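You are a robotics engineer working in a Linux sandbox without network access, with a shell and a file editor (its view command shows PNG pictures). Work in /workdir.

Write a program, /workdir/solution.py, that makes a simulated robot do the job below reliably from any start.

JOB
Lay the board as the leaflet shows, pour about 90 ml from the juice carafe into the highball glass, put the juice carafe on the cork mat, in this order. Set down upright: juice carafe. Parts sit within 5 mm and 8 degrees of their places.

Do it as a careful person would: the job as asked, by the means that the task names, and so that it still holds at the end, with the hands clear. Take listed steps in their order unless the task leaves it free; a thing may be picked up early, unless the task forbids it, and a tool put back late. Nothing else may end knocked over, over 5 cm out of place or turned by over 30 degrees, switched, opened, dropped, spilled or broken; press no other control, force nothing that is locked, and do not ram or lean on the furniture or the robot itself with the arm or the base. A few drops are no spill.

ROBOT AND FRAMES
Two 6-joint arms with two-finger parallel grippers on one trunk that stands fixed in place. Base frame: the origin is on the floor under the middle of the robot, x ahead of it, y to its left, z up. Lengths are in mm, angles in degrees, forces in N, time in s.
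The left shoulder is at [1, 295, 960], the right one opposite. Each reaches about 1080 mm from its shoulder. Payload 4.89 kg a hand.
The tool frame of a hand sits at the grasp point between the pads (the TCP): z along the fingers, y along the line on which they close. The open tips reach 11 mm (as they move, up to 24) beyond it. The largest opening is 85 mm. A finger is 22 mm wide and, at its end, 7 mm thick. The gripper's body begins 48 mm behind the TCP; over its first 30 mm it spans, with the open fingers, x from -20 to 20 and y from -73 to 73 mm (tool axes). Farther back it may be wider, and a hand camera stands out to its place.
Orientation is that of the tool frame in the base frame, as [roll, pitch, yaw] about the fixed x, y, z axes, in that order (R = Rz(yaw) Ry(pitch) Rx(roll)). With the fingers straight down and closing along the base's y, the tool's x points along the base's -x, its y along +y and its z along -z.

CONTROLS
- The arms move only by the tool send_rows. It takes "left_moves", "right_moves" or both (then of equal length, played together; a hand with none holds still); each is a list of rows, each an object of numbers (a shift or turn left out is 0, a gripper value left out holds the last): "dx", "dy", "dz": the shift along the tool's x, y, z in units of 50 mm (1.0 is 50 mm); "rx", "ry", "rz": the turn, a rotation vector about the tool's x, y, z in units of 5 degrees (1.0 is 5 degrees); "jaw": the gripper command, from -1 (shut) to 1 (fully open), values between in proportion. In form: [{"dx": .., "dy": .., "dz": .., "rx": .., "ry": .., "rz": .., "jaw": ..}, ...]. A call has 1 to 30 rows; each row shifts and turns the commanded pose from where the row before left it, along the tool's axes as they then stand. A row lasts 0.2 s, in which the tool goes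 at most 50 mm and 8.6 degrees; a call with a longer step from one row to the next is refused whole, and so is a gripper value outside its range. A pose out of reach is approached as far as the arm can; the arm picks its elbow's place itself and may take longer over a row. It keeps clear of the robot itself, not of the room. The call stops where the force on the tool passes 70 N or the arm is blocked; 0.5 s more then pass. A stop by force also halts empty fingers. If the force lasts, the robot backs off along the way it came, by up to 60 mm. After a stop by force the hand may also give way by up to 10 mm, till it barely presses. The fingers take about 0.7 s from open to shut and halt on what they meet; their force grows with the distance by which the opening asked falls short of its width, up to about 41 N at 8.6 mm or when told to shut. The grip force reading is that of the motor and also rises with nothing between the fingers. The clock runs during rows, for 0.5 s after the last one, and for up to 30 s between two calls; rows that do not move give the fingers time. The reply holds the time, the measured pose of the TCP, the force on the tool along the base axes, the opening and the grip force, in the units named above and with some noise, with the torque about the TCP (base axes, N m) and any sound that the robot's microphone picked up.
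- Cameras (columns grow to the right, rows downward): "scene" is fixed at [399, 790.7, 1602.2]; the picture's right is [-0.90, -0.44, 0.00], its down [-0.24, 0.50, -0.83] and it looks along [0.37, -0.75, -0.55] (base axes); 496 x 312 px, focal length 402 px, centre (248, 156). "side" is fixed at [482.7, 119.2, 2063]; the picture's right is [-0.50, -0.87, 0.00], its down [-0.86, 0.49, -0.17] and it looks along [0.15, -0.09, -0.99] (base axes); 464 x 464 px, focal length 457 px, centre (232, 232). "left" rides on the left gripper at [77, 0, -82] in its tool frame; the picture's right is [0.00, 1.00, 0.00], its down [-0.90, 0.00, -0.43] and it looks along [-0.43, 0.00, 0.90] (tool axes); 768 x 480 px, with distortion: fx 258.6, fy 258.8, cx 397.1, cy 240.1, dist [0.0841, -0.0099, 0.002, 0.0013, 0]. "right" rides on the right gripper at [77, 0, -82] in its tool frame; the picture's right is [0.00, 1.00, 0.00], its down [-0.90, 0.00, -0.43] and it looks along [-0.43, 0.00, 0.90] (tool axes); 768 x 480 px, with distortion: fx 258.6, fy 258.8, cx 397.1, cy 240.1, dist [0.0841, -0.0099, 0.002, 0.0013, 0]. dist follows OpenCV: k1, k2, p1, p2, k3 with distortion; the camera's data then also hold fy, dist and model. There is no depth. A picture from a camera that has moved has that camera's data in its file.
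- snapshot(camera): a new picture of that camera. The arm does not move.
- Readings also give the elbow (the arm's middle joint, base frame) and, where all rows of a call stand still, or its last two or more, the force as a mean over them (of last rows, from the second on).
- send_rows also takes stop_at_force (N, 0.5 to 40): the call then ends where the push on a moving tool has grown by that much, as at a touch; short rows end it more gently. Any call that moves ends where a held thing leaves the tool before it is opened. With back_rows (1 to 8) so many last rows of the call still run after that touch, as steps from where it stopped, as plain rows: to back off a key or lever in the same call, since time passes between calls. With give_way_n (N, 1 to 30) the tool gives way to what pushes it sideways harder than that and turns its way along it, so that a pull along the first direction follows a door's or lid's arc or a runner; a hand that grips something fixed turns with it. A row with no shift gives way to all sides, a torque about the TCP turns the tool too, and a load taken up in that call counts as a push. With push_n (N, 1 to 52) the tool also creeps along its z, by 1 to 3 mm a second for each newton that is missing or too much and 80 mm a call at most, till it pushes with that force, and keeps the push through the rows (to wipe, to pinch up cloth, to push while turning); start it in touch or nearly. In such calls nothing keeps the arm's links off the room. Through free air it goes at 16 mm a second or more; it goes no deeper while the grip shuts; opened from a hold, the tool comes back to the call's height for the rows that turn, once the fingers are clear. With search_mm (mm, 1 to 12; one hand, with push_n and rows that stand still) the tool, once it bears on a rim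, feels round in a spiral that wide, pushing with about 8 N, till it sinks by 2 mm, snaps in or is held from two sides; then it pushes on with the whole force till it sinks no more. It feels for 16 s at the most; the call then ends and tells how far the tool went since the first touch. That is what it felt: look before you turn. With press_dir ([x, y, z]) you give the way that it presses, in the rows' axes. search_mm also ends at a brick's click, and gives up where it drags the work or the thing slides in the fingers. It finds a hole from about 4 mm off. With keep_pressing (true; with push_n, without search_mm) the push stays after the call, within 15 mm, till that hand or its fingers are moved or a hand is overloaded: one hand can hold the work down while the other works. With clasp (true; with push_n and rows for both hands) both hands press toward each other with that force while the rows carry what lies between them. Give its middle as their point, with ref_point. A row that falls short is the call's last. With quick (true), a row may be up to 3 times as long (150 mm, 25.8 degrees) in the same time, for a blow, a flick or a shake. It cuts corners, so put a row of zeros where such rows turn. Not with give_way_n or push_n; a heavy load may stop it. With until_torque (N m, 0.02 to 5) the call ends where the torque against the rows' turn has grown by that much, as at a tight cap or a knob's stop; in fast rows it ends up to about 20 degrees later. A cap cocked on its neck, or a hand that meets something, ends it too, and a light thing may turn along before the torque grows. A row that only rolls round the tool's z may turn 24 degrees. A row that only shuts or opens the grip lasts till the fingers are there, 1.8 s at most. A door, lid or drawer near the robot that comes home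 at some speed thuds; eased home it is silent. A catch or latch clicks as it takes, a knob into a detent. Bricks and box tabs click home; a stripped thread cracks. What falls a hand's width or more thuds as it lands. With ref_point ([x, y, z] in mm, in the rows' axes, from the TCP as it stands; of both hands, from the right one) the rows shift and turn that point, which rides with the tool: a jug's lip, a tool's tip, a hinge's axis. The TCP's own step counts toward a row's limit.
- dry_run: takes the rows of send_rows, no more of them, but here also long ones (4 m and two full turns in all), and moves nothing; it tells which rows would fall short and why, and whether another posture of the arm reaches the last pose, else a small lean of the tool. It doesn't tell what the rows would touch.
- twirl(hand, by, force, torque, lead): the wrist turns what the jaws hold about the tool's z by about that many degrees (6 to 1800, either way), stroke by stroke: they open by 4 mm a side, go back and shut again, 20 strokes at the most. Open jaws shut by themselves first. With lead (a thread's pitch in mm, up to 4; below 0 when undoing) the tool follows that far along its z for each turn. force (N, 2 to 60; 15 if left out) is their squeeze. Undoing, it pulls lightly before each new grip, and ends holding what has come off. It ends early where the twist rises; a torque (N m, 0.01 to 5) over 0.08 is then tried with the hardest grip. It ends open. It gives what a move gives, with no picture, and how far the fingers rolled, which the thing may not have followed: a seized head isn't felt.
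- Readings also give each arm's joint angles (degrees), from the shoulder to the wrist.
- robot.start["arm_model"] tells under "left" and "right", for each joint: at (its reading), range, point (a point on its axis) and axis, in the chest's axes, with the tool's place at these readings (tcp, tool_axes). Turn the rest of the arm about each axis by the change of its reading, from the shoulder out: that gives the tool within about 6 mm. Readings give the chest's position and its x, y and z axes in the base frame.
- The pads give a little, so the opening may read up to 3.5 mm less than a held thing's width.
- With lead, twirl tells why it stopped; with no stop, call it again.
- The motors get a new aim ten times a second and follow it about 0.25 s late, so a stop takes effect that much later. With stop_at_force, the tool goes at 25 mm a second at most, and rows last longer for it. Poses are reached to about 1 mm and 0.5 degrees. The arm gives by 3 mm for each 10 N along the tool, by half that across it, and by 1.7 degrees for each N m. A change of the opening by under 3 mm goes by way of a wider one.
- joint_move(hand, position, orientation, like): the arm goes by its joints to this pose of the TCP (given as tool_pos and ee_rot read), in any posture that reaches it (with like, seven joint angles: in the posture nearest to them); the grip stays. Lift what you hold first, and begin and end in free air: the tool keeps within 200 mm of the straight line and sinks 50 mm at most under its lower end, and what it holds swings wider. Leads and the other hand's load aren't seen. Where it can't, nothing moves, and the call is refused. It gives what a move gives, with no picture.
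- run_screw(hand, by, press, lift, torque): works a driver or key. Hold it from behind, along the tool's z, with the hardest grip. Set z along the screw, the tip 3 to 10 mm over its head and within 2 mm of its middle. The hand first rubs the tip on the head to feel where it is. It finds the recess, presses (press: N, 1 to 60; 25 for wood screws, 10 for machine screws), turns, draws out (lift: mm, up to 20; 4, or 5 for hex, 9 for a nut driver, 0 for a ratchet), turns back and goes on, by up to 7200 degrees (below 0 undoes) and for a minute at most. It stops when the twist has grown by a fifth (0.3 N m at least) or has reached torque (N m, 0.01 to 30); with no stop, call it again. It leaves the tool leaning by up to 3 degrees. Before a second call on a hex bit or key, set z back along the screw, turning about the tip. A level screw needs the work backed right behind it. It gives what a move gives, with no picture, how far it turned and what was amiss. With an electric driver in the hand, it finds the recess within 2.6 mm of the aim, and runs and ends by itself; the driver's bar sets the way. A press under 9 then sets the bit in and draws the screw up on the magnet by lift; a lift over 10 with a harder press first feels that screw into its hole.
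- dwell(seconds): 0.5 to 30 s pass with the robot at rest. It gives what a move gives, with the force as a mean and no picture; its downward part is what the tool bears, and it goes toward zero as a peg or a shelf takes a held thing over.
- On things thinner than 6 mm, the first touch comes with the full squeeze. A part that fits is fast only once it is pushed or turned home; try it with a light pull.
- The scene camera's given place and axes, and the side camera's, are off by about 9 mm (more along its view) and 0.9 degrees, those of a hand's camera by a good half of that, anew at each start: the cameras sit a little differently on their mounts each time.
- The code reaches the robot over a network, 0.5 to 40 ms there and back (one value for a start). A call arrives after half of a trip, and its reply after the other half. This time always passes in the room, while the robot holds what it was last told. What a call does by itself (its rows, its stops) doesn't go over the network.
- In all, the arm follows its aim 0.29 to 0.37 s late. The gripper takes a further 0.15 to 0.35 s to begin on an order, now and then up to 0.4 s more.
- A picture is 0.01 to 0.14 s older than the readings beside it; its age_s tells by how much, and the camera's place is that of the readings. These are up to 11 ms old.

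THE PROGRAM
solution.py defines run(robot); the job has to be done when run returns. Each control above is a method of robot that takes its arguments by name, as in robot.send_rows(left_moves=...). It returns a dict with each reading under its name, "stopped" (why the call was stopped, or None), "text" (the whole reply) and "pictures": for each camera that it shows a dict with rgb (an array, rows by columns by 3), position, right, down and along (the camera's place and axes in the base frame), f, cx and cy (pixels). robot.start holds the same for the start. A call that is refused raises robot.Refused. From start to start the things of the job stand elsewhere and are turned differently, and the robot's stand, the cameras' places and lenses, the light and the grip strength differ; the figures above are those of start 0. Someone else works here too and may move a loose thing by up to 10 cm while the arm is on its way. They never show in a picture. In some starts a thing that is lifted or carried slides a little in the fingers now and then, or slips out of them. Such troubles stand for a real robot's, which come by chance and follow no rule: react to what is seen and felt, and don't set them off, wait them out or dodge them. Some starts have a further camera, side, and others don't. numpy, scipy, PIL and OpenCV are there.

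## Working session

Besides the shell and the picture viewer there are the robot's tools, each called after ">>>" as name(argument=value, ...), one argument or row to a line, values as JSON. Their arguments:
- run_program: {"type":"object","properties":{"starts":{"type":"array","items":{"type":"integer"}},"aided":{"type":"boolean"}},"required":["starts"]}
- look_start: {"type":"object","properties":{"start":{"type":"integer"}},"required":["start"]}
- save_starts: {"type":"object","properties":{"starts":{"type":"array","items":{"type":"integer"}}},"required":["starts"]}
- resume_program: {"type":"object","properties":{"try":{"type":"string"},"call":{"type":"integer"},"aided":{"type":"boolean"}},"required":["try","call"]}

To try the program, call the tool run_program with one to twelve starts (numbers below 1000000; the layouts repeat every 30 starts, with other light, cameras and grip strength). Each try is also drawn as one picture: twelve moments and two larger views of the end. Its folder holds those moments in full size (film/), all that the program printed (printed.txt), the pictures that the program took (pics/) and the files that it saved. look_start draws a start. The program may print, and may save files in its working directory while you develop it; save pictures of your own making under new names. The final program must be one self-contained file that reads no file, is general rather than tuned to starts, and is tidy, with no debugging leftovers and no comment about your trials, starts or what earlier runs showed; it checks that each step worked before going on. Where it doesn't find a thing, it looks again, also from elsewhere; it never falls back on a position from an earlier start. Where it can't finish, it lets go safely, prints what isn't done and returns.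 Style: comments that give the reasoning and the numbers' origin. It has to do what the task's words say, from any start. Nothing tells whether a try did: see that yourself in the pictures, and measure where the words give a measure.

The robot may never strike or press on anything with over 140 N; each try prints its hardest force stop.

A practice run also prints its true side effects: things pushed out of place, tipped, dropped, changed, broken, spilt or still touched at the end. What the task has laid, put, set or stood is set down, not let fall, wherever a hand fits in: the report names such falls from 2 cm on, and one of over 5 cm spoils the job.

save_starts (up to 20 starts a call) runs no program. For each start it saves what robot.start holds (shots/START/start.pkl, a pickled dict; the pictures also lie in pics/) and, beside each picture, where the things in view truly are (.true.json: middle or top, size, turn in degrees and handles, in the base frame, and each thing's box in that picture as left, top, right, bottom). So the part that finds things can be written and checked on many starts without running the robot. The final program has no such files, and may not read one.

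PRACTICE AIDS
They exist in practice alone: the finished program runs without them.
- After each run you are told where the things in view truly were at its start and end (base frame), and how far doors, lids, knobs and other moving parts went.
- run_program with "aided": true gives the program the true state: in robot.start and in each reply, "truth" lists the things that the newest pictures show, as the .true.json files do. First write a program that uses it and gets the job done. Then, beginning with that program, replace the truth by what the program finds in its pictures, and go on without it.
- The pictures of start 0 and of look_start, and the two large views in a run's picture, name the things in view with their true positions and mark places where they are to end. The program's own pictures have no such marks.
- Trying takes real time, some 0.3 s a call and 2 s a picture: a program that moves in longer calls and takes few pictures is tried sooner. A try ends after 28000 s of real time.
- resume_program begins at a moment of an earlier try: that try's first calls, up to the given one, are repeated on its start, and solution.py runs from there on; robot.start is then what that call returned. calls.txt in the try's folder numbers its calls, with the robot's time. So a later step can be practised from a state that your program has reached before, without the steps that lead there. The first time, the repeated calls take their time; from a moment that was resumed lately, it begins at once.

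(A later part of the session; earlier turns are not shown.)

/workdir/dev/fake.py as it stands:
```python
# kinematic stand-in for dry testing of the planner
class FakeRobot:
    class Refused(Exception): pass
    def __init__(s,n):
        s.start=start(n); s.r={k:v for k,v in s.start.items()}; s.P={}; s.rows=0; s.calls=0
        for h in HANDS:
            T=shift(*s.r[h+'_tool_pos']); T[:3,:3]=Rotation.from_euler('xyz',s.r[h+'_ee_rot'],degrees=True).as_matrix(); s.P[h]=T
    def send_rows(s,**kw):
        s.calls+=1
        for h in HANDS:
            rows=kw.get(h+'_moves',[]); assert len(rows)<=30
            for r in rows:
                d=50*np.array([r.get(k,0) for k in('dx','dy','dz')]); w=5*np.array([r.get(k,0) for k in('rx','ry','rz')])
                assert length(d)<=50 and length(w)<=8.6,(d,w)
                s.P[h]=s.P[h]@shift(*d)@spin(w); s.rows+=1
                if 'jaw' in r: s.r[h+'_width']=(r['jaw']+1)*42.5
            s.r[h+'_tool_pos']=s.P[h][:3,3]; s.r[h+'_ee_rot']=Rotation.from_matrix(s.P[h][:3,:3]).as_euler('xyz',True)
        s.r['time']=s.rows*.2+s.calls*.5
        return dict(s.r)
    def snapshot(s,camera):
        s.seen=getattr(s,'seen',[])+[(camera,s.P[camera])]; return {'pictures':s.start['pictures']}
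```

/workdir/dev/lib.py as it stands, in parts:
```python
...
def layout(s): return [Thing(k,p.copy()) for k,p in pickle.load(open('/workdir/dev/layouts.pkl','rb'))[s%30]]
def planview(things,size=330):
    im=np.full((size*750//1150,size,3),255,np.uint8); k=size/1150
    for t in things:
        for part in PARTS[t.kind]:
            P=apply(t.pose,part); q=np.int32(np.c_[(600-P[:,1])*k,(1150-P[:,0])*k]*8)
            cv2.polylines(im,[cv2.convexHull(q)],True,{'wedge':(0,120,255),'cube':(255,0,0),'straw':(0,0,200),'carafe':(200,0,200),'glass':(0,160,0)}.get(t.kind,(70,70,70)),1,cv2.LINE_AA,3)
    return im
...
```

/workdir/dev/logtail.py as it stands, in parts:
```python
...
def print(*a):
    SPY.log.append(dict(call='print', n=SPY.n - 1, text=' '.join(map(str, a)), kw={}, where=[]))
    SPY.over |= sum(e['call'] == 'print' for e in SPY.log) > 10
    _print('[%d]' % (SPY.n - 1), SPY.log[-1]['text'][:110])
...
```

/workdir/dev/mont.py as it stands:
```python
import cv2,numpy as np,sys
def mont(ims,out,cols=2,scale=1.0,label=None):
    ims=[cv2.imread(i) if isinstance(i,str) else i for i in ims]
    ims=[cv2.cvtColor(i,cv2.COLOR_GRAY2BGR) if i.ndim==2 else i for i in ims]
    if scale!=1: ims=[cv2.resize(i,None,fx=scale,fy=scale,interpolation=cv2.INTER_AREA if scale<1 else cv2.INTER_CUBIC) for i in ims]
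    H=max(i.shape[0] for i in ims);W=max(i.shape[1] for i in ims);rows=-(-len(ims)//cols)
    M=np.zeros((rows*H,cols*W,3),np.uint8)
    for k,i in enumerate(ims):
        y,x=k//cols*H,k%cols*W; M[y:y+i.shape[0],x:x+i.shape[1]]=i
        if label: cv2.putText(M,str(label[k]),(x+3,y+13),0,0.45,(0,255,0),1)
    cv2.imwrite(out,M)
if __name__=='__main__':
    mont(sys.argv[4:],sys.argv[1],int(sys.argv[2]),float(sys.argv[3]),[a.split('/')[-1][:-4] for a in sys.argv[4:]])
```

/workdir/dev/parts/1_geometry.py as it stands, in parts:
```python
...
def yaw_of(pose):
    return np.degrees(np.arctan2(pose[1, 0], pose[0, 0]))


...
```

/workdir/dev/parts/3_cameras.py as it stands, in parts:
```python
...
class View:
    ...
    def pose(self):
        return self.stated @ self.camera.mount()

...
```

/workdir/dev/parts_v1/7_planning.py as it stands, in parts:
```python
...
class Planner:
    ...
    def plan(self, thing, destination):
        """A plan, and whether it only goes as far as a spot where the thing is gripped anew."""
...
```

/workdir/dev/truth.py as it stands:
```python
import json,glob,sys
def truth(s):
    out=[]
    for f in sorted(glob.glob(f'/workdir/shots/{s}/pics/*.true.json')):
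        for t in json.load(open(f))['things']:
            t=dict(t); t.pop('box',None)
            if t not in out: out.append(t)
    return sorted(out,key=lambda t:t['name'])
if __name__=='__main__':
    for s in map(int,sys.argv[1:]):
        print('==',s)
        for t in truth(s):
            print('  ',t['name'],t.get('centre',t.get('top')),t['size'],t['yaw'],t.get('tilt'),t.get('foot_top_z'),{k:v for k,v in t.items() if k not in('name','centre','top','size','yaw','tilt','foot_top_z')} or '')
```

```bash
cd /workdir && cat dev/parts/8_*
```

```text
# ---------------------------------------------------------------- the job

STEPS = {                        # in their order: the thing that is handled, and what is asked
    "glass": ("glass", "the highball glass into its recess"),
    "ice": ("cube", "the ice cubes into the glass"),
    "wedge": ("wedge", "the orange wedge onto the rim"),
    "ramekin": ("ramekin", "the ramekin into its recess"),
    "straw": ("straw", "the straw into the groove"),
    "juice": ("carafe", "90 ml of juice into the glass"),
    "carafe": ("carafe", "the carafe onto the cork mat"),
}
PATIENCE = 14                    # parts of a step, failed or not, that one thing may take

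LIP_SHORT, LIP_OVER = 19.0, 14.0     # the lip pours from here, short of the glass's axis and over its rim
# The carafe's tilt against the level of the juice that stays in it.
TILTS, LEVELS = (58.5, 69.5, 74.5, 79.5), (92.0, 61.0, 45.0, 28.0)
DRY_TILT = 52.0                  # none runs out yet
ML_PER_MM = np.pi * CARAFE_BORE ** 2 / 1000


def pouring(mouth, tilt):
    """The carafe at a tilt; mouth is the middle of the glass's rim, x the way the juice goes.

    Till the juice nears the lip, the carafe keeps higher and farther back, clear of the glass."""
    early = max(56.0 - tilt, 0.0)
    lip = shift(-LIP_SHORT - early ** 2 / 70, 0, LIP_OVER + min(1.2 * early, 40.0))
    return mouth @ lip @ turn("y", tilt) @ shift(-SPOUT, 0, -ROUND["carafe"][1])


def cost_of(plans):
    return min((plan.cost for plan in plans if plan), default=np.inf)


class Job:
    def __init__(self, robot):
        self.arms = Arms(robot)
        self.room = Room(self.arms)
        self.eyes = Eyes(self.room)
        self.planner = Planner(self.room)
        self.setbacks = (Failed, robot.Refused)
        self.holds, self.shifted, self.foreseen = {}, Counter(), set()
        self.full_level, self.poured, self.pours = None, 0.0, 0

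    # ---- where things belong

    def places(self, kind):
        """What the thing goes on, and the poses there that are equally right."""
        around = [turn("z", yaw) for yaw in range(0, 360, 180 if kind in ("wedge", "straw") else 15)]
        base = self.room.the({"cube": "glass", "wedge": "glass", "carafe": "mat"}.get(kind, "board"))
        if kind == "wedge":
            place = on_rim(base, yaw_of(self.room.the("board").pose) + 180)
        else:
            # The fingers do not fit into the glass: a cube is let go 10 mm into its mouth.
            place = base.pose @ shift(*{"glass": (*GLASS_SEAT, SEAT), "ramekin": (*RAMEKIN_SEAT, SEAT),
                                        "straw": (*GROOVE, SEAT + STRAW_R), "carafe": (0, 0, MAT[2]),
                                        "cube": (0, 0, ROUND["glass"][1] - 10)}[kind])
        return base, [place @ each for each in around]

    def in_place(self, thing):
        pose, place = thing.pose, self.places(thing.kind)[1][0]
        askew = abs(wrapped(yaw_of(pose) - yaw_of(place), 180)) * (thing.kind not in ROUND)
        return thing.in_hand is None and length(pose[:3, 3] - place[:3, 3]) < 4.0 and askew < 6.0

    def done(self, step):
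        if step == "ice":
            return self.eyes.expected["cube"] == 0
        if step == "juice":
            return self.poured > POUR_ML - 7
        try:
            return self.in_place(self.room.the(step))
        except Failed:
            return False

    def destination(self, thing):
        if thing.kind == "wedge" and thing.in_hand is None and is_lying("wedge", thing.pose):
            return self.to_other_hand(thing)
        if thing.kind == "carafe" and not self.done("juice"):
            return self.over_glass(thing)
        base, goals = self.places(thing.kind)
        return self.planner.onto(thing, goals, [base])

    # ---- taking and letting go

    def grip(self, hand):
        return Grip(self.holds[hand], np.linalg.inv(self.room.held[hand].in_hand), 0.0)

    def holding(self, hand, hold):
        opening = self.arms.opening(hand)
        return max(hold.width - 3.5, hold.squeeze + 0.8) < opening < hold.width + 3.5

    def check_load(self, hand):
        """Take a picture, and see from it how the load sits: it may have slid in the fingers."""
        view, kind = self.eyes.snap(hand), self.room.held[hand].kind
        if not self.holding(hand, self.holds[hand]):
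            raise Failed(f"the {kind} left the fingers")
        # A cube has room to spare in the glass's mouth; the straw cannot slide and still be held.
        pivot = self.holds[hand].height * UP
        if kind not in ("cube", "straw") and not self.eyes.sees_load(hand, [view], pivot):
            print(f"The {kind} does not show well in the fingers.")
        return view

    def take(self, hand, thing, grip, tool):
        """Feel the way in to the tool's pose and shut the fingers; back out if either fails."""
        arms = self.arms
        if arms.feel(hand, tool, 5.0, 3.0) and length(between(arms.pose(hand), tool)[:3, 3]) > 2.5:
            why = f"the fingers met something on their way round the {thing.kind}"
        else:
            arms.jaws(hand, grip.hold.squeeze)
            arms.rest(hand, 1)
            if self.holding(hand, grip.hold):
                self.room.held[hand], self.holds[hand] = thing, grip.hold
                thing.in_hand = np.linalg.inv(grip.pose)
                return
            why = f"the fingers shut to {arms.opening(hand):.0f} mm, which is not the {thing.kind}"
            arms.jaws(hand, grip.hold.before)
        arms.move(hand, [backed(tool)], GENTLE)
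        raise Failed(why)

    def let_go(self, hand):
        thing, self.room.held[hand] = self.room.held[hand], None
        thing.pose, thing.in_hand = self.arms.pose(hand) @ thing.in_hand, None
        self.arms.jaws(hand, self.holds[hand].after)
        self.arms.move(hand, [backed(self.arms.aim[hand])], GENTLE)

    def pick(self, thing, plan):
        arms, room, eyes, hand, hold = self.arms, self.room, self.eyes, plan.hand, plan.grip.hold
        room.park(other(hand))
        arms.jaws(hand, hold.before)
        room.go(hand, backed(thing.pose @ plan.symmetry @ plan.grip.pose))
        eyes.confirm(thing, hand, [eyes.snap(hand)])
        tool = thing.pose @ plan.symmetry @ plan.grip.pose
        if self.planner.reaching(hand, thing, thing.pose, tool, hold)[0] == np.inf:
            raise Failed(f"the {thing.kind} lies otherwise than the grip was chosen for")
        arms.move(hand, [backed(tool, STAND_OFF - 10)], GENTLE)
        try:
            self.take(hand, thing, plan.grip, tool)
        except Failed:
            eyes.search(thing, hand)
            raise
        arms.move(hand, [raised(arms.aim[hand], hold.lift)], (7.0, 3.0))

    def choose(self, hand, destination):
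        """The goal of the destination that suits the hand best, with the grip that it has."""
        thing, grip, here = self.room.held[hand], self.grip(hand), self.arms.aim[hand]
        options = [(cost + steps_between(here, goal @ grip.pose, QUICK) / 80, goal)
                   for cost, goal in destination(hand, grip)]
        for _, goal in cheapest(options, 8):
            if self.room.route(hand, here, raised(goal @ grip.pose, grip.hold.lift), grip.hold.width, thing):
                return goal
        return None

    def carry_over(self, hand, goal):
        self.room.go(hand, raised(goal @ self.grip(hand).pose, self.holds[hand].lift))
        return self.check_load(hand)

    def set_aside(self, hand, spot=None):
        """Stand what the hand holds on the bare counter; failing that, lay it there as it hangs."""
        arms, thing, hold = self.arms, self.room.held[hand], self.holds[hand]
        if spot is None:
            hanging = spin(turn_of(arms.aim[hand] @ thing.in_hand))
            proper = turn("x", -WEDGE_LYING * (hold is HOLDS["lying wedge"]))
            for attitude in (proper, hanging):
                spots = self.planner.free_spots(thing, attitude, arms.aim[hand][:2, 3], 5)
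                if spot is None and spots:
                    spot = self.choose(hand, self.planner.onto(thing, spots))
        if spot is None:
            raise Failed(f"there is no free spot for the {thing.kind}")
        self.carry_over(hand, spot)
        tool = spot @ self.grip(hand).pose
        arms.move(hand, [raised(tool, min(hold.lift, 20))], GENTLE)
        arms.feel(hand, raised(tool, -8))
        self.let_go(hand)
        thing.pose = spot
        self.eyes.confirm(thing, hand, [self.eyes.snap(hand)])

    def lower(self, hand, goal):
        """Lower the load onto its place; if it lands on an edge, try a little to each side."""
        arms, thing = self.arms, self.room.held[hand]
        # How far over its place a thing can first touch, and how high it may be let go: with the
        # straw the fingertips meet the board first, and with a wedge that has rolled, the rim.
        edge, slack = {"wedge": (NOTCH, 10.0), "cube": (10.0, 3.0), "straw": (10.0, 14.0),
                       "carafe": (6.0, 8.0)}.get(thing.kind, (BOARD[2] - SEAT, 4.0))
        sides = ([(x, 0, 0) for x in (2.5, -2.5, 5, -5)] if thing.kind == "wedge"
                 else [*ring(2.2, 0, 6), *ring(4.4, 0, 10)])
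        for aside in [(0, 0, 0), *sides]:
            tool = goal @ shift(*aside) @ self.grip(hand).pose
            arms.move(hand, [raised(tool, edge + 12)], GENTLE)
            touched = arms.feel(hand, raised(tool, 0 if thing.kind == "cube" else -6))
            self.check_load(hand)
            height = (arms.pose(hand) @ thing.in_hand)[2, 3] - goal[2, 3]
            if height < slack and (touched or thing.kind == "cube"):
                return
            arms.move(hand, [raised(tool, edge + 12)], GENTLE)
            if not touched:
                break
        arms.move(hand, [raised(tool, self.holds[hand].lift)], GENTLE)
        self.set_aside(hand)        # to be seen and taken afresh
        raise Failed(f"the {thing.kind} ended {height:.0f} mm over its place")

    def put(self, hand):
        """Set what the hand holds on its place, and see that it is there."""
        room, eyes, thing = self.room, self.eyes, self.room.held[hand]
        base, goal = self.places(thing.kind)[0], self.choose(hand, self.destination(thing))
        if goal is None:
            return self.set_aside(hand)
        on_base = between(base.pose, goal)
        eyes.confirm(base, hand, [self.carry_over(hand, goal)])
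        self.lower(hand, base.pose @ on_base)
        self.let_go(hand)
        thing.pose = base.pose @ on_base
        if thing.kind == "cube":    # it was let go inside the mouth, and cannot jam in the glass
            room.things.remove(thing)
            eyes.expected["cube"] -= 1
        eyes.confirm(base if thing.kind == "cube" else thing, hand, [eyes.snap(hand)])

    # ---- a wedge that lies on its side

    def to_other_hand(self, thing):
        """The destination that holds a lying wedge up for the other hand to take by its peel."""
        def destination(hand, grip):
            inward = -np.sign(self.arms.base[hand][1])
            tools = [placed(x, -inward * y, COUNTER + z, inward * yaw) @ leaning((lean, 0), 0)
                     for x, y, z, yaw, lean in product((480, 580), (-40, 40), (200,), (70, 90), (40, 55))]
            costs = self.planner.in_and_out(hand, tools, grip.hold.after, 0, (), self.room.besides(thing))
            goals = [tool @ np.linalg.inv(grip.pose) for tool in tools]
            takers = self.takers(other(hand), thing)
            options = [(cost + self.receiving(other(hand), takers, goal, tool)[0], raised(goal, -grip.hold.lift))
                       for cost, goal, tool in zip(costs, goals, tools)]
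            return [option for option in options if option[0] < np.inf]
        return destination

    def takers(self, hand, thing):
        """The grips by the peel with which this hand can seat the wedge, each with that cost."""
        base, goals = self.places("wedge")
        onto = self.planner.onto(thing, goals, [base])
        return [Grip(grip.hold, symmetry @ grip.pose, grip.cost + cost) for grip in grips_of("wedge")
                for cost, _ in cheapest(onto(hand, grip), 1) for symmetry, _ in symmetries("wedge")]

    def receiving(self, hand, grips, wedge, giver):
        """The cost and the grip with which the hand best takes the wedge from the giving tool."""
        if not grips:
            return np.inf, None
        tools = [wedge @ grip.pose for grip in grips]
        opening = HOLDS["wedge"].before
        gaps = self.room.gap_between_arms(hand, tools, opening, giver, HOLDS["lying wedge"].after)
        costs = self.planner.in_and_out(hand, tools, opening, 0, (), self.room.besides(self.room.the("wedge")))
        costs = np.where(gaps > 3, costs + [grip.cost for grip in grips], np.inf)
        return costs.min(), grips[costs.argmin()]

    def hand_over(self, giver):
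        arms, room, taker, thing = self.arms, self.room, other(giver), self.room.held[giver]
        goal = self.choose(giver, self.to_other_hand(thing))
        if goal is None:
            return self.set_aside(giver)
        own_view = self.carry_over(giver, goal)
        wedge = arms.pose(giver) @ thing.in_hand
        cost, grip = self.receiving(taker, self.takers(taker, thing), wedge, arms.aim[giver])
        if cost == np.inf:
            raise Failed("the wedge has swung out of the other hand's reach")
        arms.jaws(taker, grip.hold.before)
        room.go(taker, backed(wedge @ grip.pose))
        self.eyes.sees_load(giver, [own_view, self.eyes.snap(taker)], self.holds[giver].height * UP)
        tool = arms.pose(giver) @ thing.in_hand @ grip.pose
        arms.move(taker, [backed(tool, 30)], GENTLE)
        self.take(taker, thing, grip, tool)
        room.held[giver] = None
        arms.jaws(giver, 76)
        for hand in (giver, taker):
            arms.move(hand, [backed(arms.aim[hand], 50)], GENTLE)
        room.park(giver)

    # ---- pouring

    def over_glass(self, thing):
        """The destination that stands the carafe beside the glass, where it can tip to pour."""
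        glass, away = self.room.the("glass"), yaw_of(self.room.the("board").pose) + 180
        # The carafe keeps 70 degrees or more from the wedge's side of the rim.
        mouths = [placed(*glass.pose[:3, 3] + ROUND["glass"][1] * UP, away + off) for off in range(-110, 111, 10)]
        mat, on_mat = self.places("carafe")

        def destination(hand, grip):
            if grip.pose[0, 2] < -0.1 or grip.pose[0, 0] > 0:   # the hand and its camera stay behind
                return []
            load = Thing("carafe", thing.pose, np.linalg.inv(grip.pose))
            costs = np.max([self.room.crowding(hand, [pouring(mouth, tilt) @ grip.pose for mouth in mouths],
                                               grip.hold.width, load, [glass], self.room.besides(thing))
                            for tilt in (0, 25, 50, 65, 80)], 0)
            onward = min([TIGHT] + [cost for cost, _ in self.planner.onto(thing, on_mat, [mat])(hand, grip)])
            return [(cost + onward, raised(pouring(mouth, 0), -grip.hold.lift))
                    for cost, mouth in zip(costs, mouths) if cost < np.inf]
        return destination

    def gauge(self, hand, mouth):
        """Hold the carafe plumb, and tell from its level how much has been poured.

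        If the red glass behind it blurs the level, the hand turns to see it from another side."""
        arms, carafe, readings = self.arms, self.room.held[hand], [(0.0, 0.0)]
        for yaw in (0, 0, 35, -35):     # the first picture may only show that the carafe has swung
            tool = pouring(mouth, 0) @ turn("z", yaw) @ self.grip(hand).pose
            free = yaw == 0 or self.room.crowding(hand, tool, arms.opening(hand), carafe)[0] < TIGHT
            if free and max(readings)[0] < 0.3:
                arms.move(hand, [tool], GENTLE, upright=True)
                arms.rest(hand, 5)
                view = self.check_load(hand).of_load()
                pose = arms.pose(hand) @ carafe.in_hand
                if pose[2, 2] > cos(2.0):
                    readings.append(juice_level(pose, view))
        sharpness, level = max(readings)
        if sharpness < 0.12:
            raise Failed("the level of the juice does not show")
        self.full_level = self.full_level or level
        self.poured = (self.full_level - level) * ML_PER_MM

    def tip(self, hand, mouth, first, second, step):
        """Tip the carafe about its lip from one tilt to another, by so many degrees a row."""
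        def tools(tilts):
            return [pouring(mouth, tilt) @ self.grip(hand).pose for tilt in tilts]

        self.arms.move(hand, tools([first]), GENTLE, upright=first == 0)
        tilts = np.linspace(first, second, int(abs(second - first) / step) + 2)[1:]
        why = self.arms.follow(hand, tools(tilts))
        if why:
            self.arms.move(hand, tools((40, 20, 0)), GENTLE)
            raise Failed(f"the pour was stopped: {why}")

    def pour(self, hand):
        """Tip the carafe until no more than the juice that is to stay can stay in it."""
        glass = self.room.the("glass")
        goal = self.choose(hand, self.over_glass(self.room.held[hand]))
        if goal is not None:        # the carafe hides the glass, but not the board that holds it
            self.eyes.confirm(self.room.the("board"), hand, [self.carry_over(hand, goal)])
        # A carafe that has slid till it hangs by its rim is set down and taken afresh.
        if goal is None or self.grip(hand).pose[2, 3] > ROUND["carafe"][1] - 14:
            return self.set_aside(hand)
        mouth = placed(*glass.pose[:3, 3] + ROUND["glass"][1] * UP, yaw_of(goal))
        self.gauge(hand, mouth)
        if not self.done("juice"):
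            last = np.interp(POUR_ML / ML_PER_MM - self.full_level, np.negative(LEVELS), TILTS)
            last += 0.6 * min(self.pours, 3)        # a pour that fell short is topped up, by 4 ml each time
            self.pours += 1
            self.tip(hand, mouth, 0, DRY_TILT, 3.0)
            self.check_load(hand)
            self.tip(hand, mouth, DRY_TILT, last, 0.45)
            self.arms.rest(hand, 15)
            self.tip(hand, mouth, last, 0, 3.0)
            self.gauge(hand, mouth)
        print(f"Poured {self.poured:.0f} ml.")

    # ---- the steps in their order

    def relay(self, thing, plan):
        self.pick(thing, plan)
        self.set_aside(plan.hand, plan.goal)

    def fetch_forward(self, thing):
        """Move a thing to a better spot now if the garnished glass would box it in later."""
        room, planner, glass = self.room, self.planner, self.room.the("glass")
        now, glass.pose = glass.pose, self.places("glass")[1][0]
        garnish = [Thing("wedge", self.places("wedge")[1][0])] * (thing.kind not in ("cube", "wedge"))
        room.things += garnish
        later = cost_of(planner.takes(thing, thing.pose))
        spots = later > TIGHT and planner.waiting_spots(thing, self.destination(thing))
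        room.things, glass.pose = [each for each in room.things if each not in garnish], now
        plan = spots and planner.halfway(thing, spots)
        if cost_of([plan]) + 1.0 < later:
            self.relay(thing, plan)

    def fetch(self, kind):
        """Pick up a thing of that kind; if no grip takes it to its place, first make that possible."""
        room, planner = self.room, self.planner
        for thing in sorted(room.all(kind), key=lambda thing: length(thing.pose[:2, 3])):
            plan = planner.direct(thing, thing.pose, self.destination(thing))
            if cost_of([plan]) < TIGHT:
                return self.pick(thing, plan)
        takes = planner.takes(thing, thing.pose)
        for neighbour in room.besides(thing) if cost_of(takes) > TIGHT / 2 else []:
            # The cup is moved only once, so that it stays within 50 mm of its place.
            loose = neighbour.kind == "cube" or (neighbour.kind == "cup" and not self.shifted["cup"])
            if loose and neighbour.distance(thing.surface()).min() < 30:
                aside = planner.out_of_the_way(neighbour, thing)
                if cost_of([aside]) + 1.0 < cost_of([plan]):
                    self.pick(neighbour, aside)
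                    self.shifted[neighbour.kind] += 1
                    return self.set_aside(aside.hand, aside.goal)
        spots = takes and planner.waiting_spots(thing, self.destination(thing))
        halfway = spots and planner.halfway(thing, spots)
        if cost_of([halfway]) + 1.5 < cost_of([plan]):
            return self.relay(thing, halfway)
        if plan is None:
            self.eyes.search(thing)
            raise Failed(f"no grip takes the {kind} to its place")
        return self.pick(thing, plan)

    def advance(self, step):
        """Do the next part of a step."""
        kind = STEPS[step][0]
        for hand, load in self.room.held.items():
            if load and load.kind != kind:
                return self.set_aside(hand)
            if load and self.holds[hand] is HOLDS["lying wedge"]:
                return self.hand_over(hand)
            if load:
                return self.pour(hand) if step == "juice" else self.put(hand)
        for thing in list(self.room.things) if step == "glass" else []:
            if thing.kind in ("cube", "wedge", "ramekin", "straw", "carafe") and thing not in self.foreseen:
                self.fetch_forward(thing)
                self.foreseen.add(thing)
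        return self.fetch(kind)

    def catch_up(self):
        """Notice a load that has slipped out, and find whatever is missing."""
        for hand, load in self.room.held.items():
            if load and not self.holding(hand, self.holds[hand]):
                self.let_go(hand)
                self.eyes.search(load, hand)
        if self.eyes.missing():
            for hand in filter(self.room.held.get, HANDS):
                self.set_aside(hand)
            self.eyes.survey()

    def work(self):
        """Go on with the first step that is not done, until all are or one has taken too long."""
        tries, step, reviewed = Counter(), "glass", set()
        while tries[step] < PATIENCE * (2 if step == "ice" else 1):
            tries[step] += 1
            try:
                self.catch_up()
                step = next((step for step in STEPS if not self.done(step)), None)
                # The laid board is looked over once before the pour and once at the end.
                if step in ("juice", None) and step not in reviewed:
                    reviewed.add(step)
                    self.eyes.review(self.room.the("glass"))
                elif step:
                    self.advance(step)
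                else:
                    return
            except self.setbacks as why:
                print(f"Once more: {why}.")
                self.arms.rest(HANDS[0], 4)
            except Lost as why:
                print(f"Giving up: {why}.")
                return

    def finish(self):
        """Set down what is still held, clear the hands away, and say what is left undone."""
        for hand in sorted(HANDS, key=lambda hand: not self.room.held[hand]):
            with suppress(*self.setbacks):
                if self.room.held[hand]:
                    self.set_aside(hand)
            with suppress(*self.setbacks):
                if self.room.held[hand]:        # no way to a free spot: onto what is under it
                    self.arms.feel(hand, raised(self.arms.aim[hand], -250), step=4.0)
                    self.let_go(hand)
                self.room.park(hand)
        undone = [text for step, (_, text) in STEPS.items() if not self.done(step)]
        print("Not done: " + "; ".join(undone) + "." if undone else "All steps are done.")


def run(robot):
    job = Job(robot)
    try:
        job.work()
    finally:
        job.finish()
```

```bash
cd /workdir && cat dev/parts/6_*; cat dev/t_plan.py dev/ed.py dev/lib.py
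```

```text
# ---------------------------------------------------------------- looking

# Yaw of the tool, its lean away from the camera's side, and its height over the counter. Turns,
# leans and heights must all differ to pin down a camera; the lowest clears the carafe by 75 mm.
SURVEY = ((0, 12, 300), (80, -10, 260), (160, 0, 235), (30, 20, 235), (-70, 10, 280), (0, 0, 260))

# The least score that counts as a sighting, in the order of search: what is found hides what
# stands behind it from the searches that follow. Bare marble and look-alikes score less.
LEAST_SCORE = {"leaflet": 0.4, "carafe": 0.42, "glass": 0.37, "tumbler": 0.3, "board": 0.5, "pan": 0.35,
               "mat": 0.55, "ramekin": 0.48, "cup": 0.22, "wedge": 0.25, "straw": 0.36, "rest": 0.45,
               "cube": 0.18}
# The same for one close picture of a thing at the place where it should be.
CLOSE_SCORE = {"carafe": 0.22, "glass": 0.25, "board": 0.34, "mat": 0.5, "ramekin": 0.5, "cup": 0.35,
               "wedge": 0.5, "straw": 0.46, "cube": 0.16}
BYSTANDERS = ("leaflet", "tumbler", "pan", "cup", "rest")       # the job can do without these


def surroundings(thing):
    """Points of the counter around a thing, out to beyond the 100 mm that it may be moved."""
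    return np.vstack([ring(radius, COUNTER, 12, thing.pose[:2, 3]) for radius in (50, 130)])


class Eyes:
    """Takes the pictures and keeps the room's things up to date."""

    def __init__(self, room):
        self.room, self.arms = room, room.arms
        pictures = self.arms.read["pictures"]
        self.cameras = {name: Camera(picture, self.arms.pose(name) if name in HANDS else None)
                        for name, picture in pictures.items()}
        self.calibrated, self.expected = False, {"cube": CUBES}
        area = work_area([View(self.cameras[name], pictures[name]) for name in pictures])
        self.area = area[np.min([length(area - base) for base in self.arms.base.values()], 0) < REACH]

    def snap(self, hand):
        """A picture from the hand, once it has come to rest."""
        self.arms.rest(hand, 1)
        picture = self.arms.robot.snapshot(camera=hand)["pictures"][hand]
        return View(self.cameras[hand], picture, self.arms.pose(hand), self.arms.opening(hand),
                    self.room.held[hand])

    def sight(self, hand, poses, points):
        """How well each point would show from each pose of the hand: 0 if not, 1 from 300 mm."""
        camera, load = self.cameras[hand], self.room.held[hand]
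        eyes = poses @ camera.on_tool @ camera.mount()
        away = points - eyes[:, None, :3, 3]
        free = cv2.erode(camera.past_fingers(self.arms.opening(hand)), disc(12))
        shown = sample(free, camera.pixels(away @ eyes[:, :3, :3]))
        if load:
            shown *= [~Thing(load.kind, pose @ load.in_hand).hides(points, eye[:3, 3])
                      for pose, eye in zip(poses, eyes)]
        return shown * np.minimum(300 * -away[..., 2] / length(away) ** 2, 1.0) ** 2

    def sweep(self, area, turned=0.0):
        """Pictures that together show all of the area several times."""
        views, unseen = [], np.exp(-(length(area - area.mean(0)) / 450) ** 2)   # most in the middle
        spots = level_grid(area.min(0)[:2] - 100, area.max(0)[:2] + 100, COUNTER, 50.0).reshape(-1, 3)
        for hand in HANDS:
            self.room.park(other(hand))
            self.arms.jaws(hand, WIDE_OPEN)
            # Each arm sees to its own side, and stays short of the leaflet's top edge.
            ours, theirs = [length(area - self.arms.base[h]) for h in (hand, other(hand))]
            share = np.clip(1 + (theirs - ours) / 300, 0.1, 1.0)
            near = spots[(length(spots - self.arms.base[hand]) < 760) & (spots[:, 0] > 250)]
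            for yaw, lean, height in SURVEY:
                attitude = turn("z", turned + yaw * (1 if hand == "left" else -1)) @ leaning((lean, 0), 0)
                poses = np.array([shift(*spot + height * UP) @ attitude for spot in near])
                poses = poses[(self.room.crowding(hand, poses, WIDE_OPEN) < 0.2)
                              & (self.room.gap_between_arms(hand, poses) > 80)]
                if len(poses):
                    sights = self.sight(hand, poses, area)
                    best = (sights @ (unseen * share)).argmax()
                    unseen *= 1 - 0.9 * sights[best]
                    self.room.go(hand, poses[best])
                    views.append(self.snap(hand))
        return views

    def missing(self):
        return [kind for kind in LEAST_SCORE if len(self.room.all(kind)) < self.expected.get(kind, 1)]

    def take_stock(self, area, views):
        """Forget what the views plainly show to be gone from the area, and find what is missing."""
        for thing in self.room.besides(None):
            if length(area[:, :2] - thing.pose[:2, 3]).min() < 50:
                close = [view for view in views if length(view.eye() - thing.pose[:3, 3]) < 400]
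                sighting = fit(thing.kind, thing.pose, close, self.room.besides(thing), (0.8,))
                if sighting.seen > 0.8 and sighting.score < 0.6 * LEAST_SCORE[thing.kind]:
                    self.room.things.remove(thing)
        for kind in self.missing():
            for sighting in find(kind, area, views, self.room.besides(None)):
                new = all(apart(sighting.pose, twin.pose) > CUBE - 3 for twin in self.room.all(kind))
                if new and sighting.score > LEAST_SCORE[kind] and kind in self.missing():
                    self.room.things.append(Thing(kind, sighting.pose))

    def note_bare_marble(self, views):
        """How far each point of the area is from the counter's edge or anything dark on it."""
        plane = level_grid(self.area.min(0)[:2], self.area.max(0)[:2], COUNTER, 10.0)
        seen, marble = cv2.split(sum(view.at(np.dstack([view.free, view.marble]), plane) for view in views))
        bare = np.pad(np.uint8(blur(marble / (seen + 0.1), 0.8) > 0.5), 1)
        cells = np.round((self.area - plane[0, 0])[:, :2] / 10).astype(int) + 1
        self.room.bare = self.area, 10 * cv2.distanceTransform(bare, cv2.DIST_L2, 5)[tuple(cells.T)]

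    def look_for_faint_ice(self, views):
        """Far off or in a lamp's glare ice hardly shows, so its likeliest places get a closer look."""
        hints = find("cube", self.area, views, self.room.besides(None)) if "cube" in self.missing() else []
        for _ in range(4):
            if hints and "cube" in self.missing():
                self.review(Thing("cube", hints[0].pose))
                hints = [hint for hint in hints if apart(hint.pose, hints[0].pose) > 60]

    def survey(self):
        """Calibrate the hand cameras and find everything; look from more sides if need be."""
        views = []
        for turned in (0.0, 40.0, -40.0):
            views += self.sweep(self.area, turned)
            if not self.calibrated:
                for camera in {view.camera for view in views}:
                    camera.balance([view.rgb for view in views if view.camera is camera])
                self.calibrated = calibrate(views, self.area) < 0.5
            if self.calibrated:
                self.take_stock(self.area, views)
                self.note_bare_marble(views)
                self.look_for_faint_ice(views)
                if not self.missing():
                    break
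        self.expected.update({kind: 0 for kind in self.missing() if kind in BYSTANDERS})
        if self.missing():
            raise Lost(f"the {self.missing()[0]} was not found")
        # From afar and from one side, a lying wedge has the outline of a standing one.
        self.search(self.room.the("wedge"))

    def look_round(self, hand, points, count):
        """Close pictures of the points, each from a new side."""
        room, load, middle = self.room, self.room.held[hand], points.mean(0)
        on_tool = self.cameras[hand].on_tool
        if load:
            attitudes = [leaning(*lean_and_yaw(self.arms.aim[hand]))]
        else:
            attitudes = [leaning((lean, 0), 0) for lean in (0, 25)]
        spread = length(points - middle).max()
        # The middle of the points on a ray through the picture's free upper half.
        poses = np.array([shift(*middle) @ turn("z", yaw) @ attitude @ shift(*-apply(on_tool, far * np.array(ray)))
                          for attitude, yaw, far, ray in product(
                              attitudes, range(0, 360, 30), (170 + spread, 250 + spread),
                              ((0, -0.15, 1), (0, -0.45, 0.9), (-0.6, -0.25, 0.75), (0.6, -0.25, 0.75)))])
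        poses = poses[room.crowding(hand, poses, self.arms.opening(hand), load) < 0.1]
        eyes = (poses @ on_tool)[:, :3, 3]
        worth = self.sight(hand, poses, points).mean(1) if len(poses) else np.zeros(0)
        for thing in room.besides(None):
            if thing.distance(middle) > 35:
                worth *= [1 - thing.hides(points, eye).mean() for eye in eyes]
        sides = (eyes - middle) / length(eyes - middle)[:, None]
        worth *= np.minimum(length(sides - UP) / 0.4, 1)    # from straight above, heights and ice do not show
        views = []
        while len(views) < count and worth.max(initial=0) > 0.02:
            way = np.array([steps_between(self.arms.aim[hand], pose, QUICK) for pose in poses])
            best = (worth / (30 + way)).argmax()
            if room.route(hand, self.arms.aim[hand], poses[best], self.arms.opening(hand), load):
                room.go(hand, poses[best])
                views.append(self.snap(hand))
                worth *= np.minimum(length(sides - sides[best]) / 0.6, 1)
            worth[best] = 0
        return views

    def sees(self, thing, views):
        """Whether the thing shows where it should be, and nowhere near there clearly better."""
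        kind, others = thing.kind, self.room.besides(thing)
        score = fit(kind, thing.pose, views, others, (0.4,)).score
        rivals = [fit(kind, thing.pose, views, others), *find(kind, surroundings(thing), views, others)]
        if score < max(CLOSE_SCORE[kind], best_first(rivals)[0].score - 0.07):
            return False
        # One picture is no better than the many before it, so it corrects the pose only a little.
        thing.pose = fit(kind, thing.pose, views, others, (0.2,)).pose
        return True

    def review(self, thing, hand=None):
        """Take stock around a thing from three sides, with the nearer hand if none is named."""
        if hand is None:
            hand = min(HANDS, key=lambda hand: length(self.arms.base[hand] - thing.pose[:3, 3]))
            self.room.park(other(hand))
        area, top = surroundings(thing), thing.surface()[:, 2].max()
        self.take_stock(area, self.look_round(hand, area + (top - COUNTER) * UP, 3))

    def search(self, thing, hand=None):
        """Find a thing anew around where it was."""
        self.room.things.remove(thing)
        self.review(thing, hand)

    def confirm(self, thing, hand, views):
        """Make sure of a thing in the views. A search that has just found it counts for more."""
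        trusted, thing.just_found = thing.just_found, False
        if not (self.sees(thing, views) or trusted):
            self.search(thing, hand)
            for found in self.room.all(thing.kind):
                found.just_found = apart(found.pose, thing.pose) < 3
            raise Failed(f"the {thing.kind} did not show where it had been")

    def sees_load(self, hand, views, pivot):
        """Whether the load shows in the fingers; if so, its pose there is brought up to date."""
        thing, tool = self.room.held[hand], self.arms.pose(hand)
        views, moved = [view.of_load() for view in views], in_fingers(thing.kind, tool, pivot)

        def fitted(pose, *steps):
            return fit(thing.kind, pose, views, (), steps, moved, marks_in_hand)

        before, least = tool @ thing.in_hand, 0.22 if thing.kind in WALLS else CLOSE_SCORE[thing.kind]
        slides = (0,) if thing.kind == "wedge" else range(0, -30, -5)
        swings = {"wedge": (-6, 0, 6), "carafe": range(-24, 25, 6)}.get(thing.kind, (0,))
        rough = best_first(fitted(moved(before, slip), 1.2) for slip in product(slides, swings))
        best = best_first(fitted(s.pose, 0.6, 0.25) for s in [Sighting(0, 0, before), *rough[:4]])[0]
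        if best.score > max(least, fitted(before, 0.05).score + 0.03):
            slip = between(before, best.pose)
            if thing.kind == "carafe" and length(turn_of(slip)) < 2.6:      # within the fit's own error
                slip = shift(z=slip[2, 3])
            thing.in_hand = thing.in_hand @ slip
        return best.score > least
import os; os.environ['OPENBLAS_NUM_THREADS']='1'
exec(open('/workdir/dev/lib.py').read()); exec(open('/workdir/dev/fake.py').read())
def one(arg):
    s,seed=arg if isinstance(arg,tuple) else (arg,0)
    job=Job(FakeRobot(s%30)); room=job.room; room.things=layout(s); out=[f'{arg}:']; t0=time.time(); A=job.eyes.area
    E=ConvexHull(A[:,:2]).equations; room.bare=A,-(A[:,:2]@E[:,:2].T+E[:,2]).max(1)
    if seed:
        rng=np.random.default_rng(seed*100+s)
        for t in room.things:
            if t.kind not in HOLDS or t.kind=='cup': continue
            for _ in range(30):
                d=rng.uniform(30,100)*ring(1,0,36)[rng.integers(36)]; x,y,_z=t.pose[:3,3]+d; yaw=yaw_of(t.pose)+rng.uniform(-40,40); z=ground(np.array([x,y,0]),room.things)
                P=placed(x,y,z+4*(t.kind=='straw'),yaw)@turn('x',-69*(t.kind=='wedge' and rng.random()<.6))
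                S=apply(P,SURFACE[t.kind]); me=Thing(t.kind,P)
                if z<950 and (np.array([x,y])@E[:,:2].T+E[:,2]).max()<-45 and all(o.distance(S).min()>(6 if o.kind!='pan' or z==945 else 2) and me.distance(o.surface()).min()>6 and apart(o.pose,P)>45*(o.kind!='pan') for o in room.besides(t)): t.pose=P; break
    def pick(thing,plan):
        out.append('%s%s:%s%.1f'%(thing.kind[:3],'*'*int(is_lying(thing.kind,thing.pose)),plan.hand[0].upper(),plan.cost)); job.last=thing
        if thing.kind=='carafe': out.append('tilt%d az%d'%(length(lean_and_yaw(plan.grip.pose)[0]),lean_and_yaw(plan.grip.pose)[1]))
    def set_aside(hand,spot): job.last.pose=spot; job.last=None; out[-1]+='>(%d,%d)'%tuple(spot[:2,3])
    job.pick,job.set_aside=pick,set_aside
    for step in ('glass','ice','ice','ice','ice','wedge','ramekin','straw','juice'):
        kind=STEPS[step][0]; job.last=None
        try:
            for _ in range(4):
                if not job.last: job.advance(step)
        except Failed as e:
            job.last=max(room.all(kind),key=lambda t:length(t.pose[:2,3])); t=job.last; n=min(room.besides(t),key=lambda o:o.distance(t.surface()).min())
            out.append('%s%s:FAIL(%d,%d by %s %d)'%(kind,'*'*int(is_lying(kind,t.pose)),*t.pose[:2,3],n.kind,n.distance(t.surface()).min()))
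        if job.last is None: out.append('LOOP'); break
        if kind=='cube': room.things.remove(job.last)
        else: job.last.pose=job.places(kind)[1][0]
    if seed: out=[o for o in out if '(' in o or o=='LOOP']
    return ' '.join(out)+' t%.0f'%(time.time()-t0)
print('\n'.join(pmap(one,eval(sys.argv[1]) if len(sys.argv)>1 else SURV)))
def edit(p,*pairs):
    import glob; p=glob.glob('/workdir/dev/parts/'+p+'*.py')[0]; s=open(p).read()
    for a,b in pairs:
        if isinstance(a,tuple):
            assert s.count(a[0])==1,(p,a[0],s.count(a[0]))
            i=s.index(a[0]); j=s.index(a[1],i) if a[1] else len(s); s=s[:i]+b+s[j:]
        else:
            assert s.count(a)==1,(p,a,s.count(a)); s=s.replace(a,b)
    open(p,'w').write(s)
import glob,sys,pickle,time,os
sys.path.insert(0,'/workdir/dev')
for _f in sorted(glob.glob('/workdir/dev/parts/*.py')): exec(compile(open(_f).read(),_f,'exec'))
np.set_printoptions(suppress=True,precision=2,linewidth=180)
from mont import mont
from truth import truth
KINDS={'serving board':'board','highball glass':'glass','large ice cube':'cube','notched orange wedge':'wedge','almond ramekin':'ramekin','copper straw':'straw','juice carafe':'carafe','cork mat':'mat','ice pan':'pan','rocks glass':'tumbler','garnish cup':'cup','straw rest':'rest','drink leaflet':'leaflet'}
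def start(s): return pickle.load(open(f'/workdir/shots/{s}/start.pkl','rb'))
def tool_of(d,h):
    T=shift(*d[h+'_tool_pos']); T[:3,:3]=Rotation.from_euler('xyz',d[h+'_ee_rot'],degrees=True).as_matrix(); return T
def true_pose(t):
    k=KINDS.get(t['name']); c=np.array(t.get('centre',t.get('top')),float); yaw=t['yaw']
    if k=='mat': return placed(c[0],c[1],945,yaw)
    if k=='straw': return placed(*c,yaw)
    if k=='wedge': return placed(*c,yaw)@turn('x',-69 if t['tilt']>50 else 0)@shift(z=-15.5)
    if k=='leaflet': return placed(c[0],c[1],945,yaw+90)@shift(-98.6)
    if k=='carafe': yaw-=90
    return placed(c[0],c[1],t['foot_top_z'][0],yaw)
def true_things(T): return [Thing(KINDS[t['name']],true_pose(t)) for t in T if t['name'] in KINDS and not (t['name']=='cork mat' and 'top' not in t)]
def rundir(s,run=None): return sorted(glob.glob('/workdir/runs/%s_start%d'%('*' if run is None else '%03d'%run,s)))[-1]
def readlog(d):
    L=pickle.load(open(d+'/log.pkl','rb'))
    return L
def dec(p): return dict(p,rgb=cv2.imdecode(p['rgb'],1))
class Log:
    def __init__(s,d,cal=True):
        s.dir=d; s.L=L=readlog(d); st=L[0]
        s.cams={n:Camera(dec(p),tool_of(st,n) if n in HANDS else None) for n,p in st['pictures'].items()}
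        s.first=[View(s.cams[n],dec(p)) for n,p in st['pictures'].items()]
        a=work_area(s.first); s.area=a[np.minimum(length(a-[60,420,960]),length(a-[60,-420,960]))<REACH]
        s.views=[]; last=st; s.things=[]
        for e in L[1:]:
            if e['call']!='snapshot': last=e if 'left_width' in e else last; continue
            n,p=list(e['pictures'].items())[0]
            H=(e.get('held') or {}).get(n); load=H and Thing(H[0],None,H[1])
            v=View(s.cams[n],dec(p),tool_of(last,n) if n in HANDS else None,last.get(n+'_width',85.),load); s.views.append(v); META[v]=dict(name=n,read=last,truth=e.get('truth',[]),where=e['where'],n=e['n'],note=e.get('note'),held=e.get('held'),belief=[Thing(*b) for b in e.get('belief',[])],tool=tool_of(last,n) if n in HANDS else None)
        s.by={META[v]['n']:v for v in s.views}
        s.survey=[]
        for v in s.views:
            if 'sweep' not in META[v]['where']: break
            s.survey.append(v)
        for T in [st.get('truth',[])]+[META[v]['truth'] for v in s.survey]:
            for t in true_things(T):
                if not any(o.kind==t.kind and apart(o.pose,t.pose)<10 for o in s.things): s.things.append(t)
        for h in HANDS:
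            s.cams[h].balance([v.rgb for v in s.survey if v.camera is s.cams[h]])
        s.flip=False
        if cal:
            f=d+'/cal.pkl'
            if not os.path.exists(f):
                r=calibrate(s.survey,s.area); pickle.dump(({h:s.cams[h].error for h in HANDS},r),open(f,'wb'))
            m,s.res=pickle.load(open(f,'rb'))
            for h in HANDS: s.cams[h].error=m[h]
            for t in s.things:
                if t.kind=='wedge' and t.pose[2,2]<.9:
                    c=apply(t.pose,(0,0,15.5)); alt=shift(*c)@turn('z',180)@shift(*-c)@t.pose
                    if fit('wedge',alt,s.survey,(),(.3,)).score>fit('wedge',t.pose,s.survey,(),(.3,)).score: t.pose=alt; s.flip=True
import weakref
META=weakref.WeakKeyDictionary()
def bgr(v): return v.rgb[:,:,::-1].copy()
def err(kind,pose,true):
    d=pose[:3,3]-true[:3,3]; a=wrapped(yaw_of(pose)-yaw_of(true),180 if kind=='wedge' and true[2,2]>.9 else SYMMETRY[kind]) if kind in SYMMETRY else 0
    return np.r_[d,a]
SURV=(60,61,62,63,64,65,66,67,71,73,76,81)
def pmap(f,xs):
    import multiprocessing as mp
    cv2.setNumThreads(0)
    with mp.get_context('fork').Pool(2,maxtasksperchild=1) as p: return p.map(f,xs,1)

def overlay(v,kind,poses,size=240,mm=110):
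    c=apply(poses[0],SURFACE[kind].mean(0)); px=v.pixels(c); k=size/mm*length(v.eye()-c)/258*(v.local(c)[2]/length(v.eye()-c))
    im=cv2.warpAffine(np.uint8(np.clip(bgr(v)/np.exp(v.camera.white[::-1])*190,0,255)),np.array([[k,0,size/2-k*px[0]],[0,k,size/2-k*px[1]]]),(size,size),flags=cv2.INTER_CUBIC)
    for P,col in zip(poses,((0,200,0),(255,0,0),(0,0,255))):
        for f,pts,_ in marks_of(kind,apply(np.linalg.inv(P),v.eye())):
            if f=='edge':
                for q in (v.pixels(apply(P,pts.mean(1)))-px)*k+size/2: cv2.circle(im,tuple(q.round().astype(int).tolist()),1,col,-1)
    return im
def nearest(views,kind,pose,n=2):
    S=apply(pose,SURFACE[kind]); return sorted([v for v in views if v.at(v.free,S).mean()>.6],key=lambda v:length(v.eye()-S.mean(0)))[:n]
def layout(s): return [Thing(k,p.copy()) for k,p in pickle.load(open('/workdir/dev/layouts.pkl','rb'))[s%30]]
def planview(things,size=330):
    im=np.full((size*750//1150,size,3),255,np.uint8); k=size/1150
    for t in things:
        for part in PARTS[t.kind]:
            P=apply(t.pose,part); q=np.int32(np.c_[(600-P[:,1])*k,(1150-P[:,0])*k]*8)
            cv2.polylines(im,[cv2.convexHull(q)],True,{'wedge':(0,120,255),'cube':(255,0,0),'straw':(0,0,200),'carafe':(200,0,200),'glass':(0,160,0)}.get(t.kind,(70,70,70)),1,cv2.LINE_AA,3)
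    return im
def checks(G):
    """(view, role, believed thing, true pose, others) for each confirming picture of a log"""
    lastheld=None; seenkeys=[]
    for v in G.views:
        M=META[v]; W=M['where']; B=M['belief']; H=(M['held'] or {}).get(M['name']); P=M['tool']
        if H: lastheld=H[0]
        loose=[t for t in B if t.in_hand is None]; ahead=apply(P,(0,0,75)); out=[]
        near=lambda T:min(T,key=lambda t:length(apply(t.pose,(0,0,HOLDS[t.kind].height if t.kind in HOLDS else 0))-ahead)) if T else None
        if W[-2]=='pick': out.append(('pick',near([t for t in loose if t.kind in HOLDS])))
        if W[-2] in('put','set_aside'): out.append(('after',near([t for t in loose if t.kind==('glass' if lastheld=='cube' and W[-2]=='put' else lastheld)])))
        if H and W[-3]=='carry_over' and W[-4] in('put','pour'): out.append(('base-'+H[0],near([t for t in loose if t.kind==({'cube':'glass','wedge':'glass','carafe':'mat'}.get(H[0],'board') if W[-4]=='put' else 'board')])))
        for role,t in out:
            T=[q for q in true_things(M['truth']) if t and q.kind==t.kind]
            if not T or any(r==role and steps_between(P,Q,(10,5))<1 and k==len(B) for r,Q,k in seenkeys): continue
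            seenkeys.append((role,P,len(B)))
            tp=min(T,key=lambda q:apart(q.pose,t.pose)).pose
            if t.kind=='wedge' and tp[2,2]<.9:
                c=apply(tp,(0,0,15.5)); alt=shift(*c)@turn('z',180)@shift(*-c)@tp
                if G.flip: tp=alt
            yield v,role,t,tp,[o for o in loose if o is not t]
```

```bash
cd /workdir && cat dev/fake.py dev/build.sh; time python3 dev/t_plan.py '[24,25,26,16]'; python3 - <<'E'
exec(open('/workdir/dev/lib.py').read())
ims=[planview(layout(s),760) for s in (24,25,26,16)]
cv2.imwrite('v/plan.png',np.vstack([np.hstack(ims[:2]),np.hstack(ims[2:])]))
for s in (24,25,26,16):
    print(s,[(t.kind,*t.pose[:3,3].round().astype(int).tolist(),round(yaw_of(t.pose))) for t in layout(s)])
E
```

```text
# kinematic stand-in for dry testing of the planner
class FakeRobot:
    class Refused(Exception): pass
    def __init__(s,n):
        s.start=start(n); s.r={k:v for k,v in s.start.items()}; s.P={}; s.rows=0; s.calls=0
        for h in HANDS:
            T=shift(*s.r[h+'_tool_pos']); T[:3,:3]=Rotation.from_euler('xyz',s.r[h+'_ee_rot'],degrees=True).as_matrix(); s.P[h]=T
    def send_rows(s,**kw):
        s.calls+=1
        for h in HANDS:
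            rows=kw.get(h+'_moves',[]); assert len(rows)<=30
            for r in rows:
                d=50*np.array([r.get(k,0) for k in('dx','dy','dz')]); w=5*np.array([r.get(k,0) for k in('rx','ry','rz')])
                assert length(d)<=50 and length(w)<=8.6,(d,w)
                s.P[h]=s.P[h]@shift(*d)@spin(w); s.rows+=1
                if 'jaw' in r: s.r[h+'_width']=(r['jaw']+1)*42.5
            s.r[h+'_tool_pos']=s.P[h][:3,3]; s.r[h+'_ee_rot']=Rotation.from_matrix(s.P[h][:3,:3]).as_euler('xyz',True)
        s.r['time']=s.rows*.2+s.calls*.5
        return dict(s.r)
    def snapshot(s,camera):
        s.seen=getattr(s,'seen',[])+[(camera,s.P[camera])]; return {'pictures':s.start['pictures']}
#!/bin/sh
cd /workdir
if [ "$1" = final ]; then cat dev/parts/*.py > solution.py; else cat dev/parts/*.py $@ dev/logtail.py > solution.py; fi
python3 -m py_compile solution.py && wc -l solution.py
24 [('board', 703, 94, 945, -96), ('glass', 472, -249, 945, 6), ('cube', 773, 347, 949, -154), ('cube', 529, 291, 945, 92), ('cube', 713, 372, 945, -163), ('cube', 819, 246, 945, -69), ('wedge', 862, 170, 945, 128), ('ramekin', 636, -136, 945, -66), ('straw', 839, -94, 965, -81), ('carafe', 583, -284, 945, 95), ('mat', 720, -260, 945, -90), ('tumbler', 510, 110, 945, -79), ('cup', 890, 192, 945, -100), ('rest', 839, -94, 945, -81), ('leaflet', 945, 89, 945, 2), ('pan', 801, 395, 945, -71)]
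25 [('board', 752, -79, 945, -86), ('glass', 520, -283, 945, 123), ('cube', 697, 217, 949, -79), ('cube', 734, 87, 945, -49), ('cube', 631, -1, 945, 28), ('cube', 881, 227, 945, 77), ('wedge', 881, 140, 968, -120), ('ramekin', 610, -264, 945, -9), ('straw', 886, -187, 965, -106), ('carafe', 777, -261, 945, -175), ('mat', 720, -360, 945, -90), ('tumbler', 510, 10, 945, -79), ('pan', 728, 233, 945, -80), ('cup', 867, 120, 945, -105), ('leaflet', 941, -77, 945, 3), ('rest', 886, -187, 945, -106)]
26 [('board', 773, 125, 945, -91), ('glass', 597, -180, 945, 115), ('cube', 749, 293, 945, 90), ('cube', 687, 303, 945, -157), ('cube', 595, 214, 945, -180), ('cube', 917, 380, 945, 110), ('wedge', 844, 264, 944, 150), ('ramekin', 481, 45, 945, 0), ('straw', 907, 86, 965, -89), ('carafe', 567, 106, 945, 2), ('mat', 720, -160, 945, -90), ('tumbler', 510, 210, 945, -79), ('cup', 877, 293, 945, -91), ('rest', 907, 86, 945, -89), ('leaflet', 944, 117, 945, -2), ('pan', 790, 465, 945, -90)]
16 [('board', 610, 519, 945, -49), ('glass', 514, 271, 945, 141), ('cube', 436, 353, 945, -107), ('cube', 581, 778, 945, -87), ('cube', 400, 584, 945, 78), ('cube', 240, 678, 945, -3), ('wedge', 516, 724, 968, -23), ('ramekin', 659, 222, 945, -86), ('straw', 718, 624, 965, -53), ('carafe', 521, 396, 945, 85), ('mat', 764, 325, 945, -45), ('tumbler', 354, 438, 945, -34), ('rest', 718, 624, 945, -53), ('cup', 493, 734, 945, -23), ('leaflet', 718, 689, 945, 45), ('pan', 371, 817, 945, -45)]multiprocessing.pool.RemoteTraceback: 
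"""
Traceback (most recent call last):
  File "/workdir/dev/t_plan.py", line 25, in one
    if not job.last: job.advance(step)
                     ~~~~~~~~~~~^^^^^^
  File "/workdir/dev/parts/8_job.py", line 410, in advance
    return self.fetch(kind)
           ~~~~~~~~~~^^^^^^
  File "/workdir/dev/parts/8_job.py", line 393, in fetch
    raise Failed(f"no grip takes the {kind} to its place")
Failed: no grip takes the wedge to its place

During handling of the above exception, another exception occurred:

Traceback (most recent call last):
  File "/workdir/dev/t_plan.py", line 27, in one
    job.last=max(room.all(kind),key=lambda t:length(t.pose[:2,3])); t=job.last; n=min(room.besides(t),key=lambda o:o.distance(t.surface()).min())
             ~~~^^^^^^^^^^^^^^^^^^^^^^^^^^^^^^^^^^^^^^^^^^^^^^^^^^
ValueError: max() iterable argument is empty
"""

The above exception was the direct cause of the following exception:

Traceback (most recent call last):
  File "/workdir/dev/t_plan.py", line 34, in <module>
    print('\n'.join(pmap(one,eval(sys.argv[1]) if len(sys.argv)>1 else SURV)))
                    ~~~~^^^^^^^^^^^^^^^^^^^^^^^^^^^^^^^^^^^^^^^^^^^^^^^^^^^^
  File "<string>", line 68, in pmap
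ValueError: max() iterable argument is empty

real	0m40.285s
user	1m16.201s
sys	0m0.362s
```

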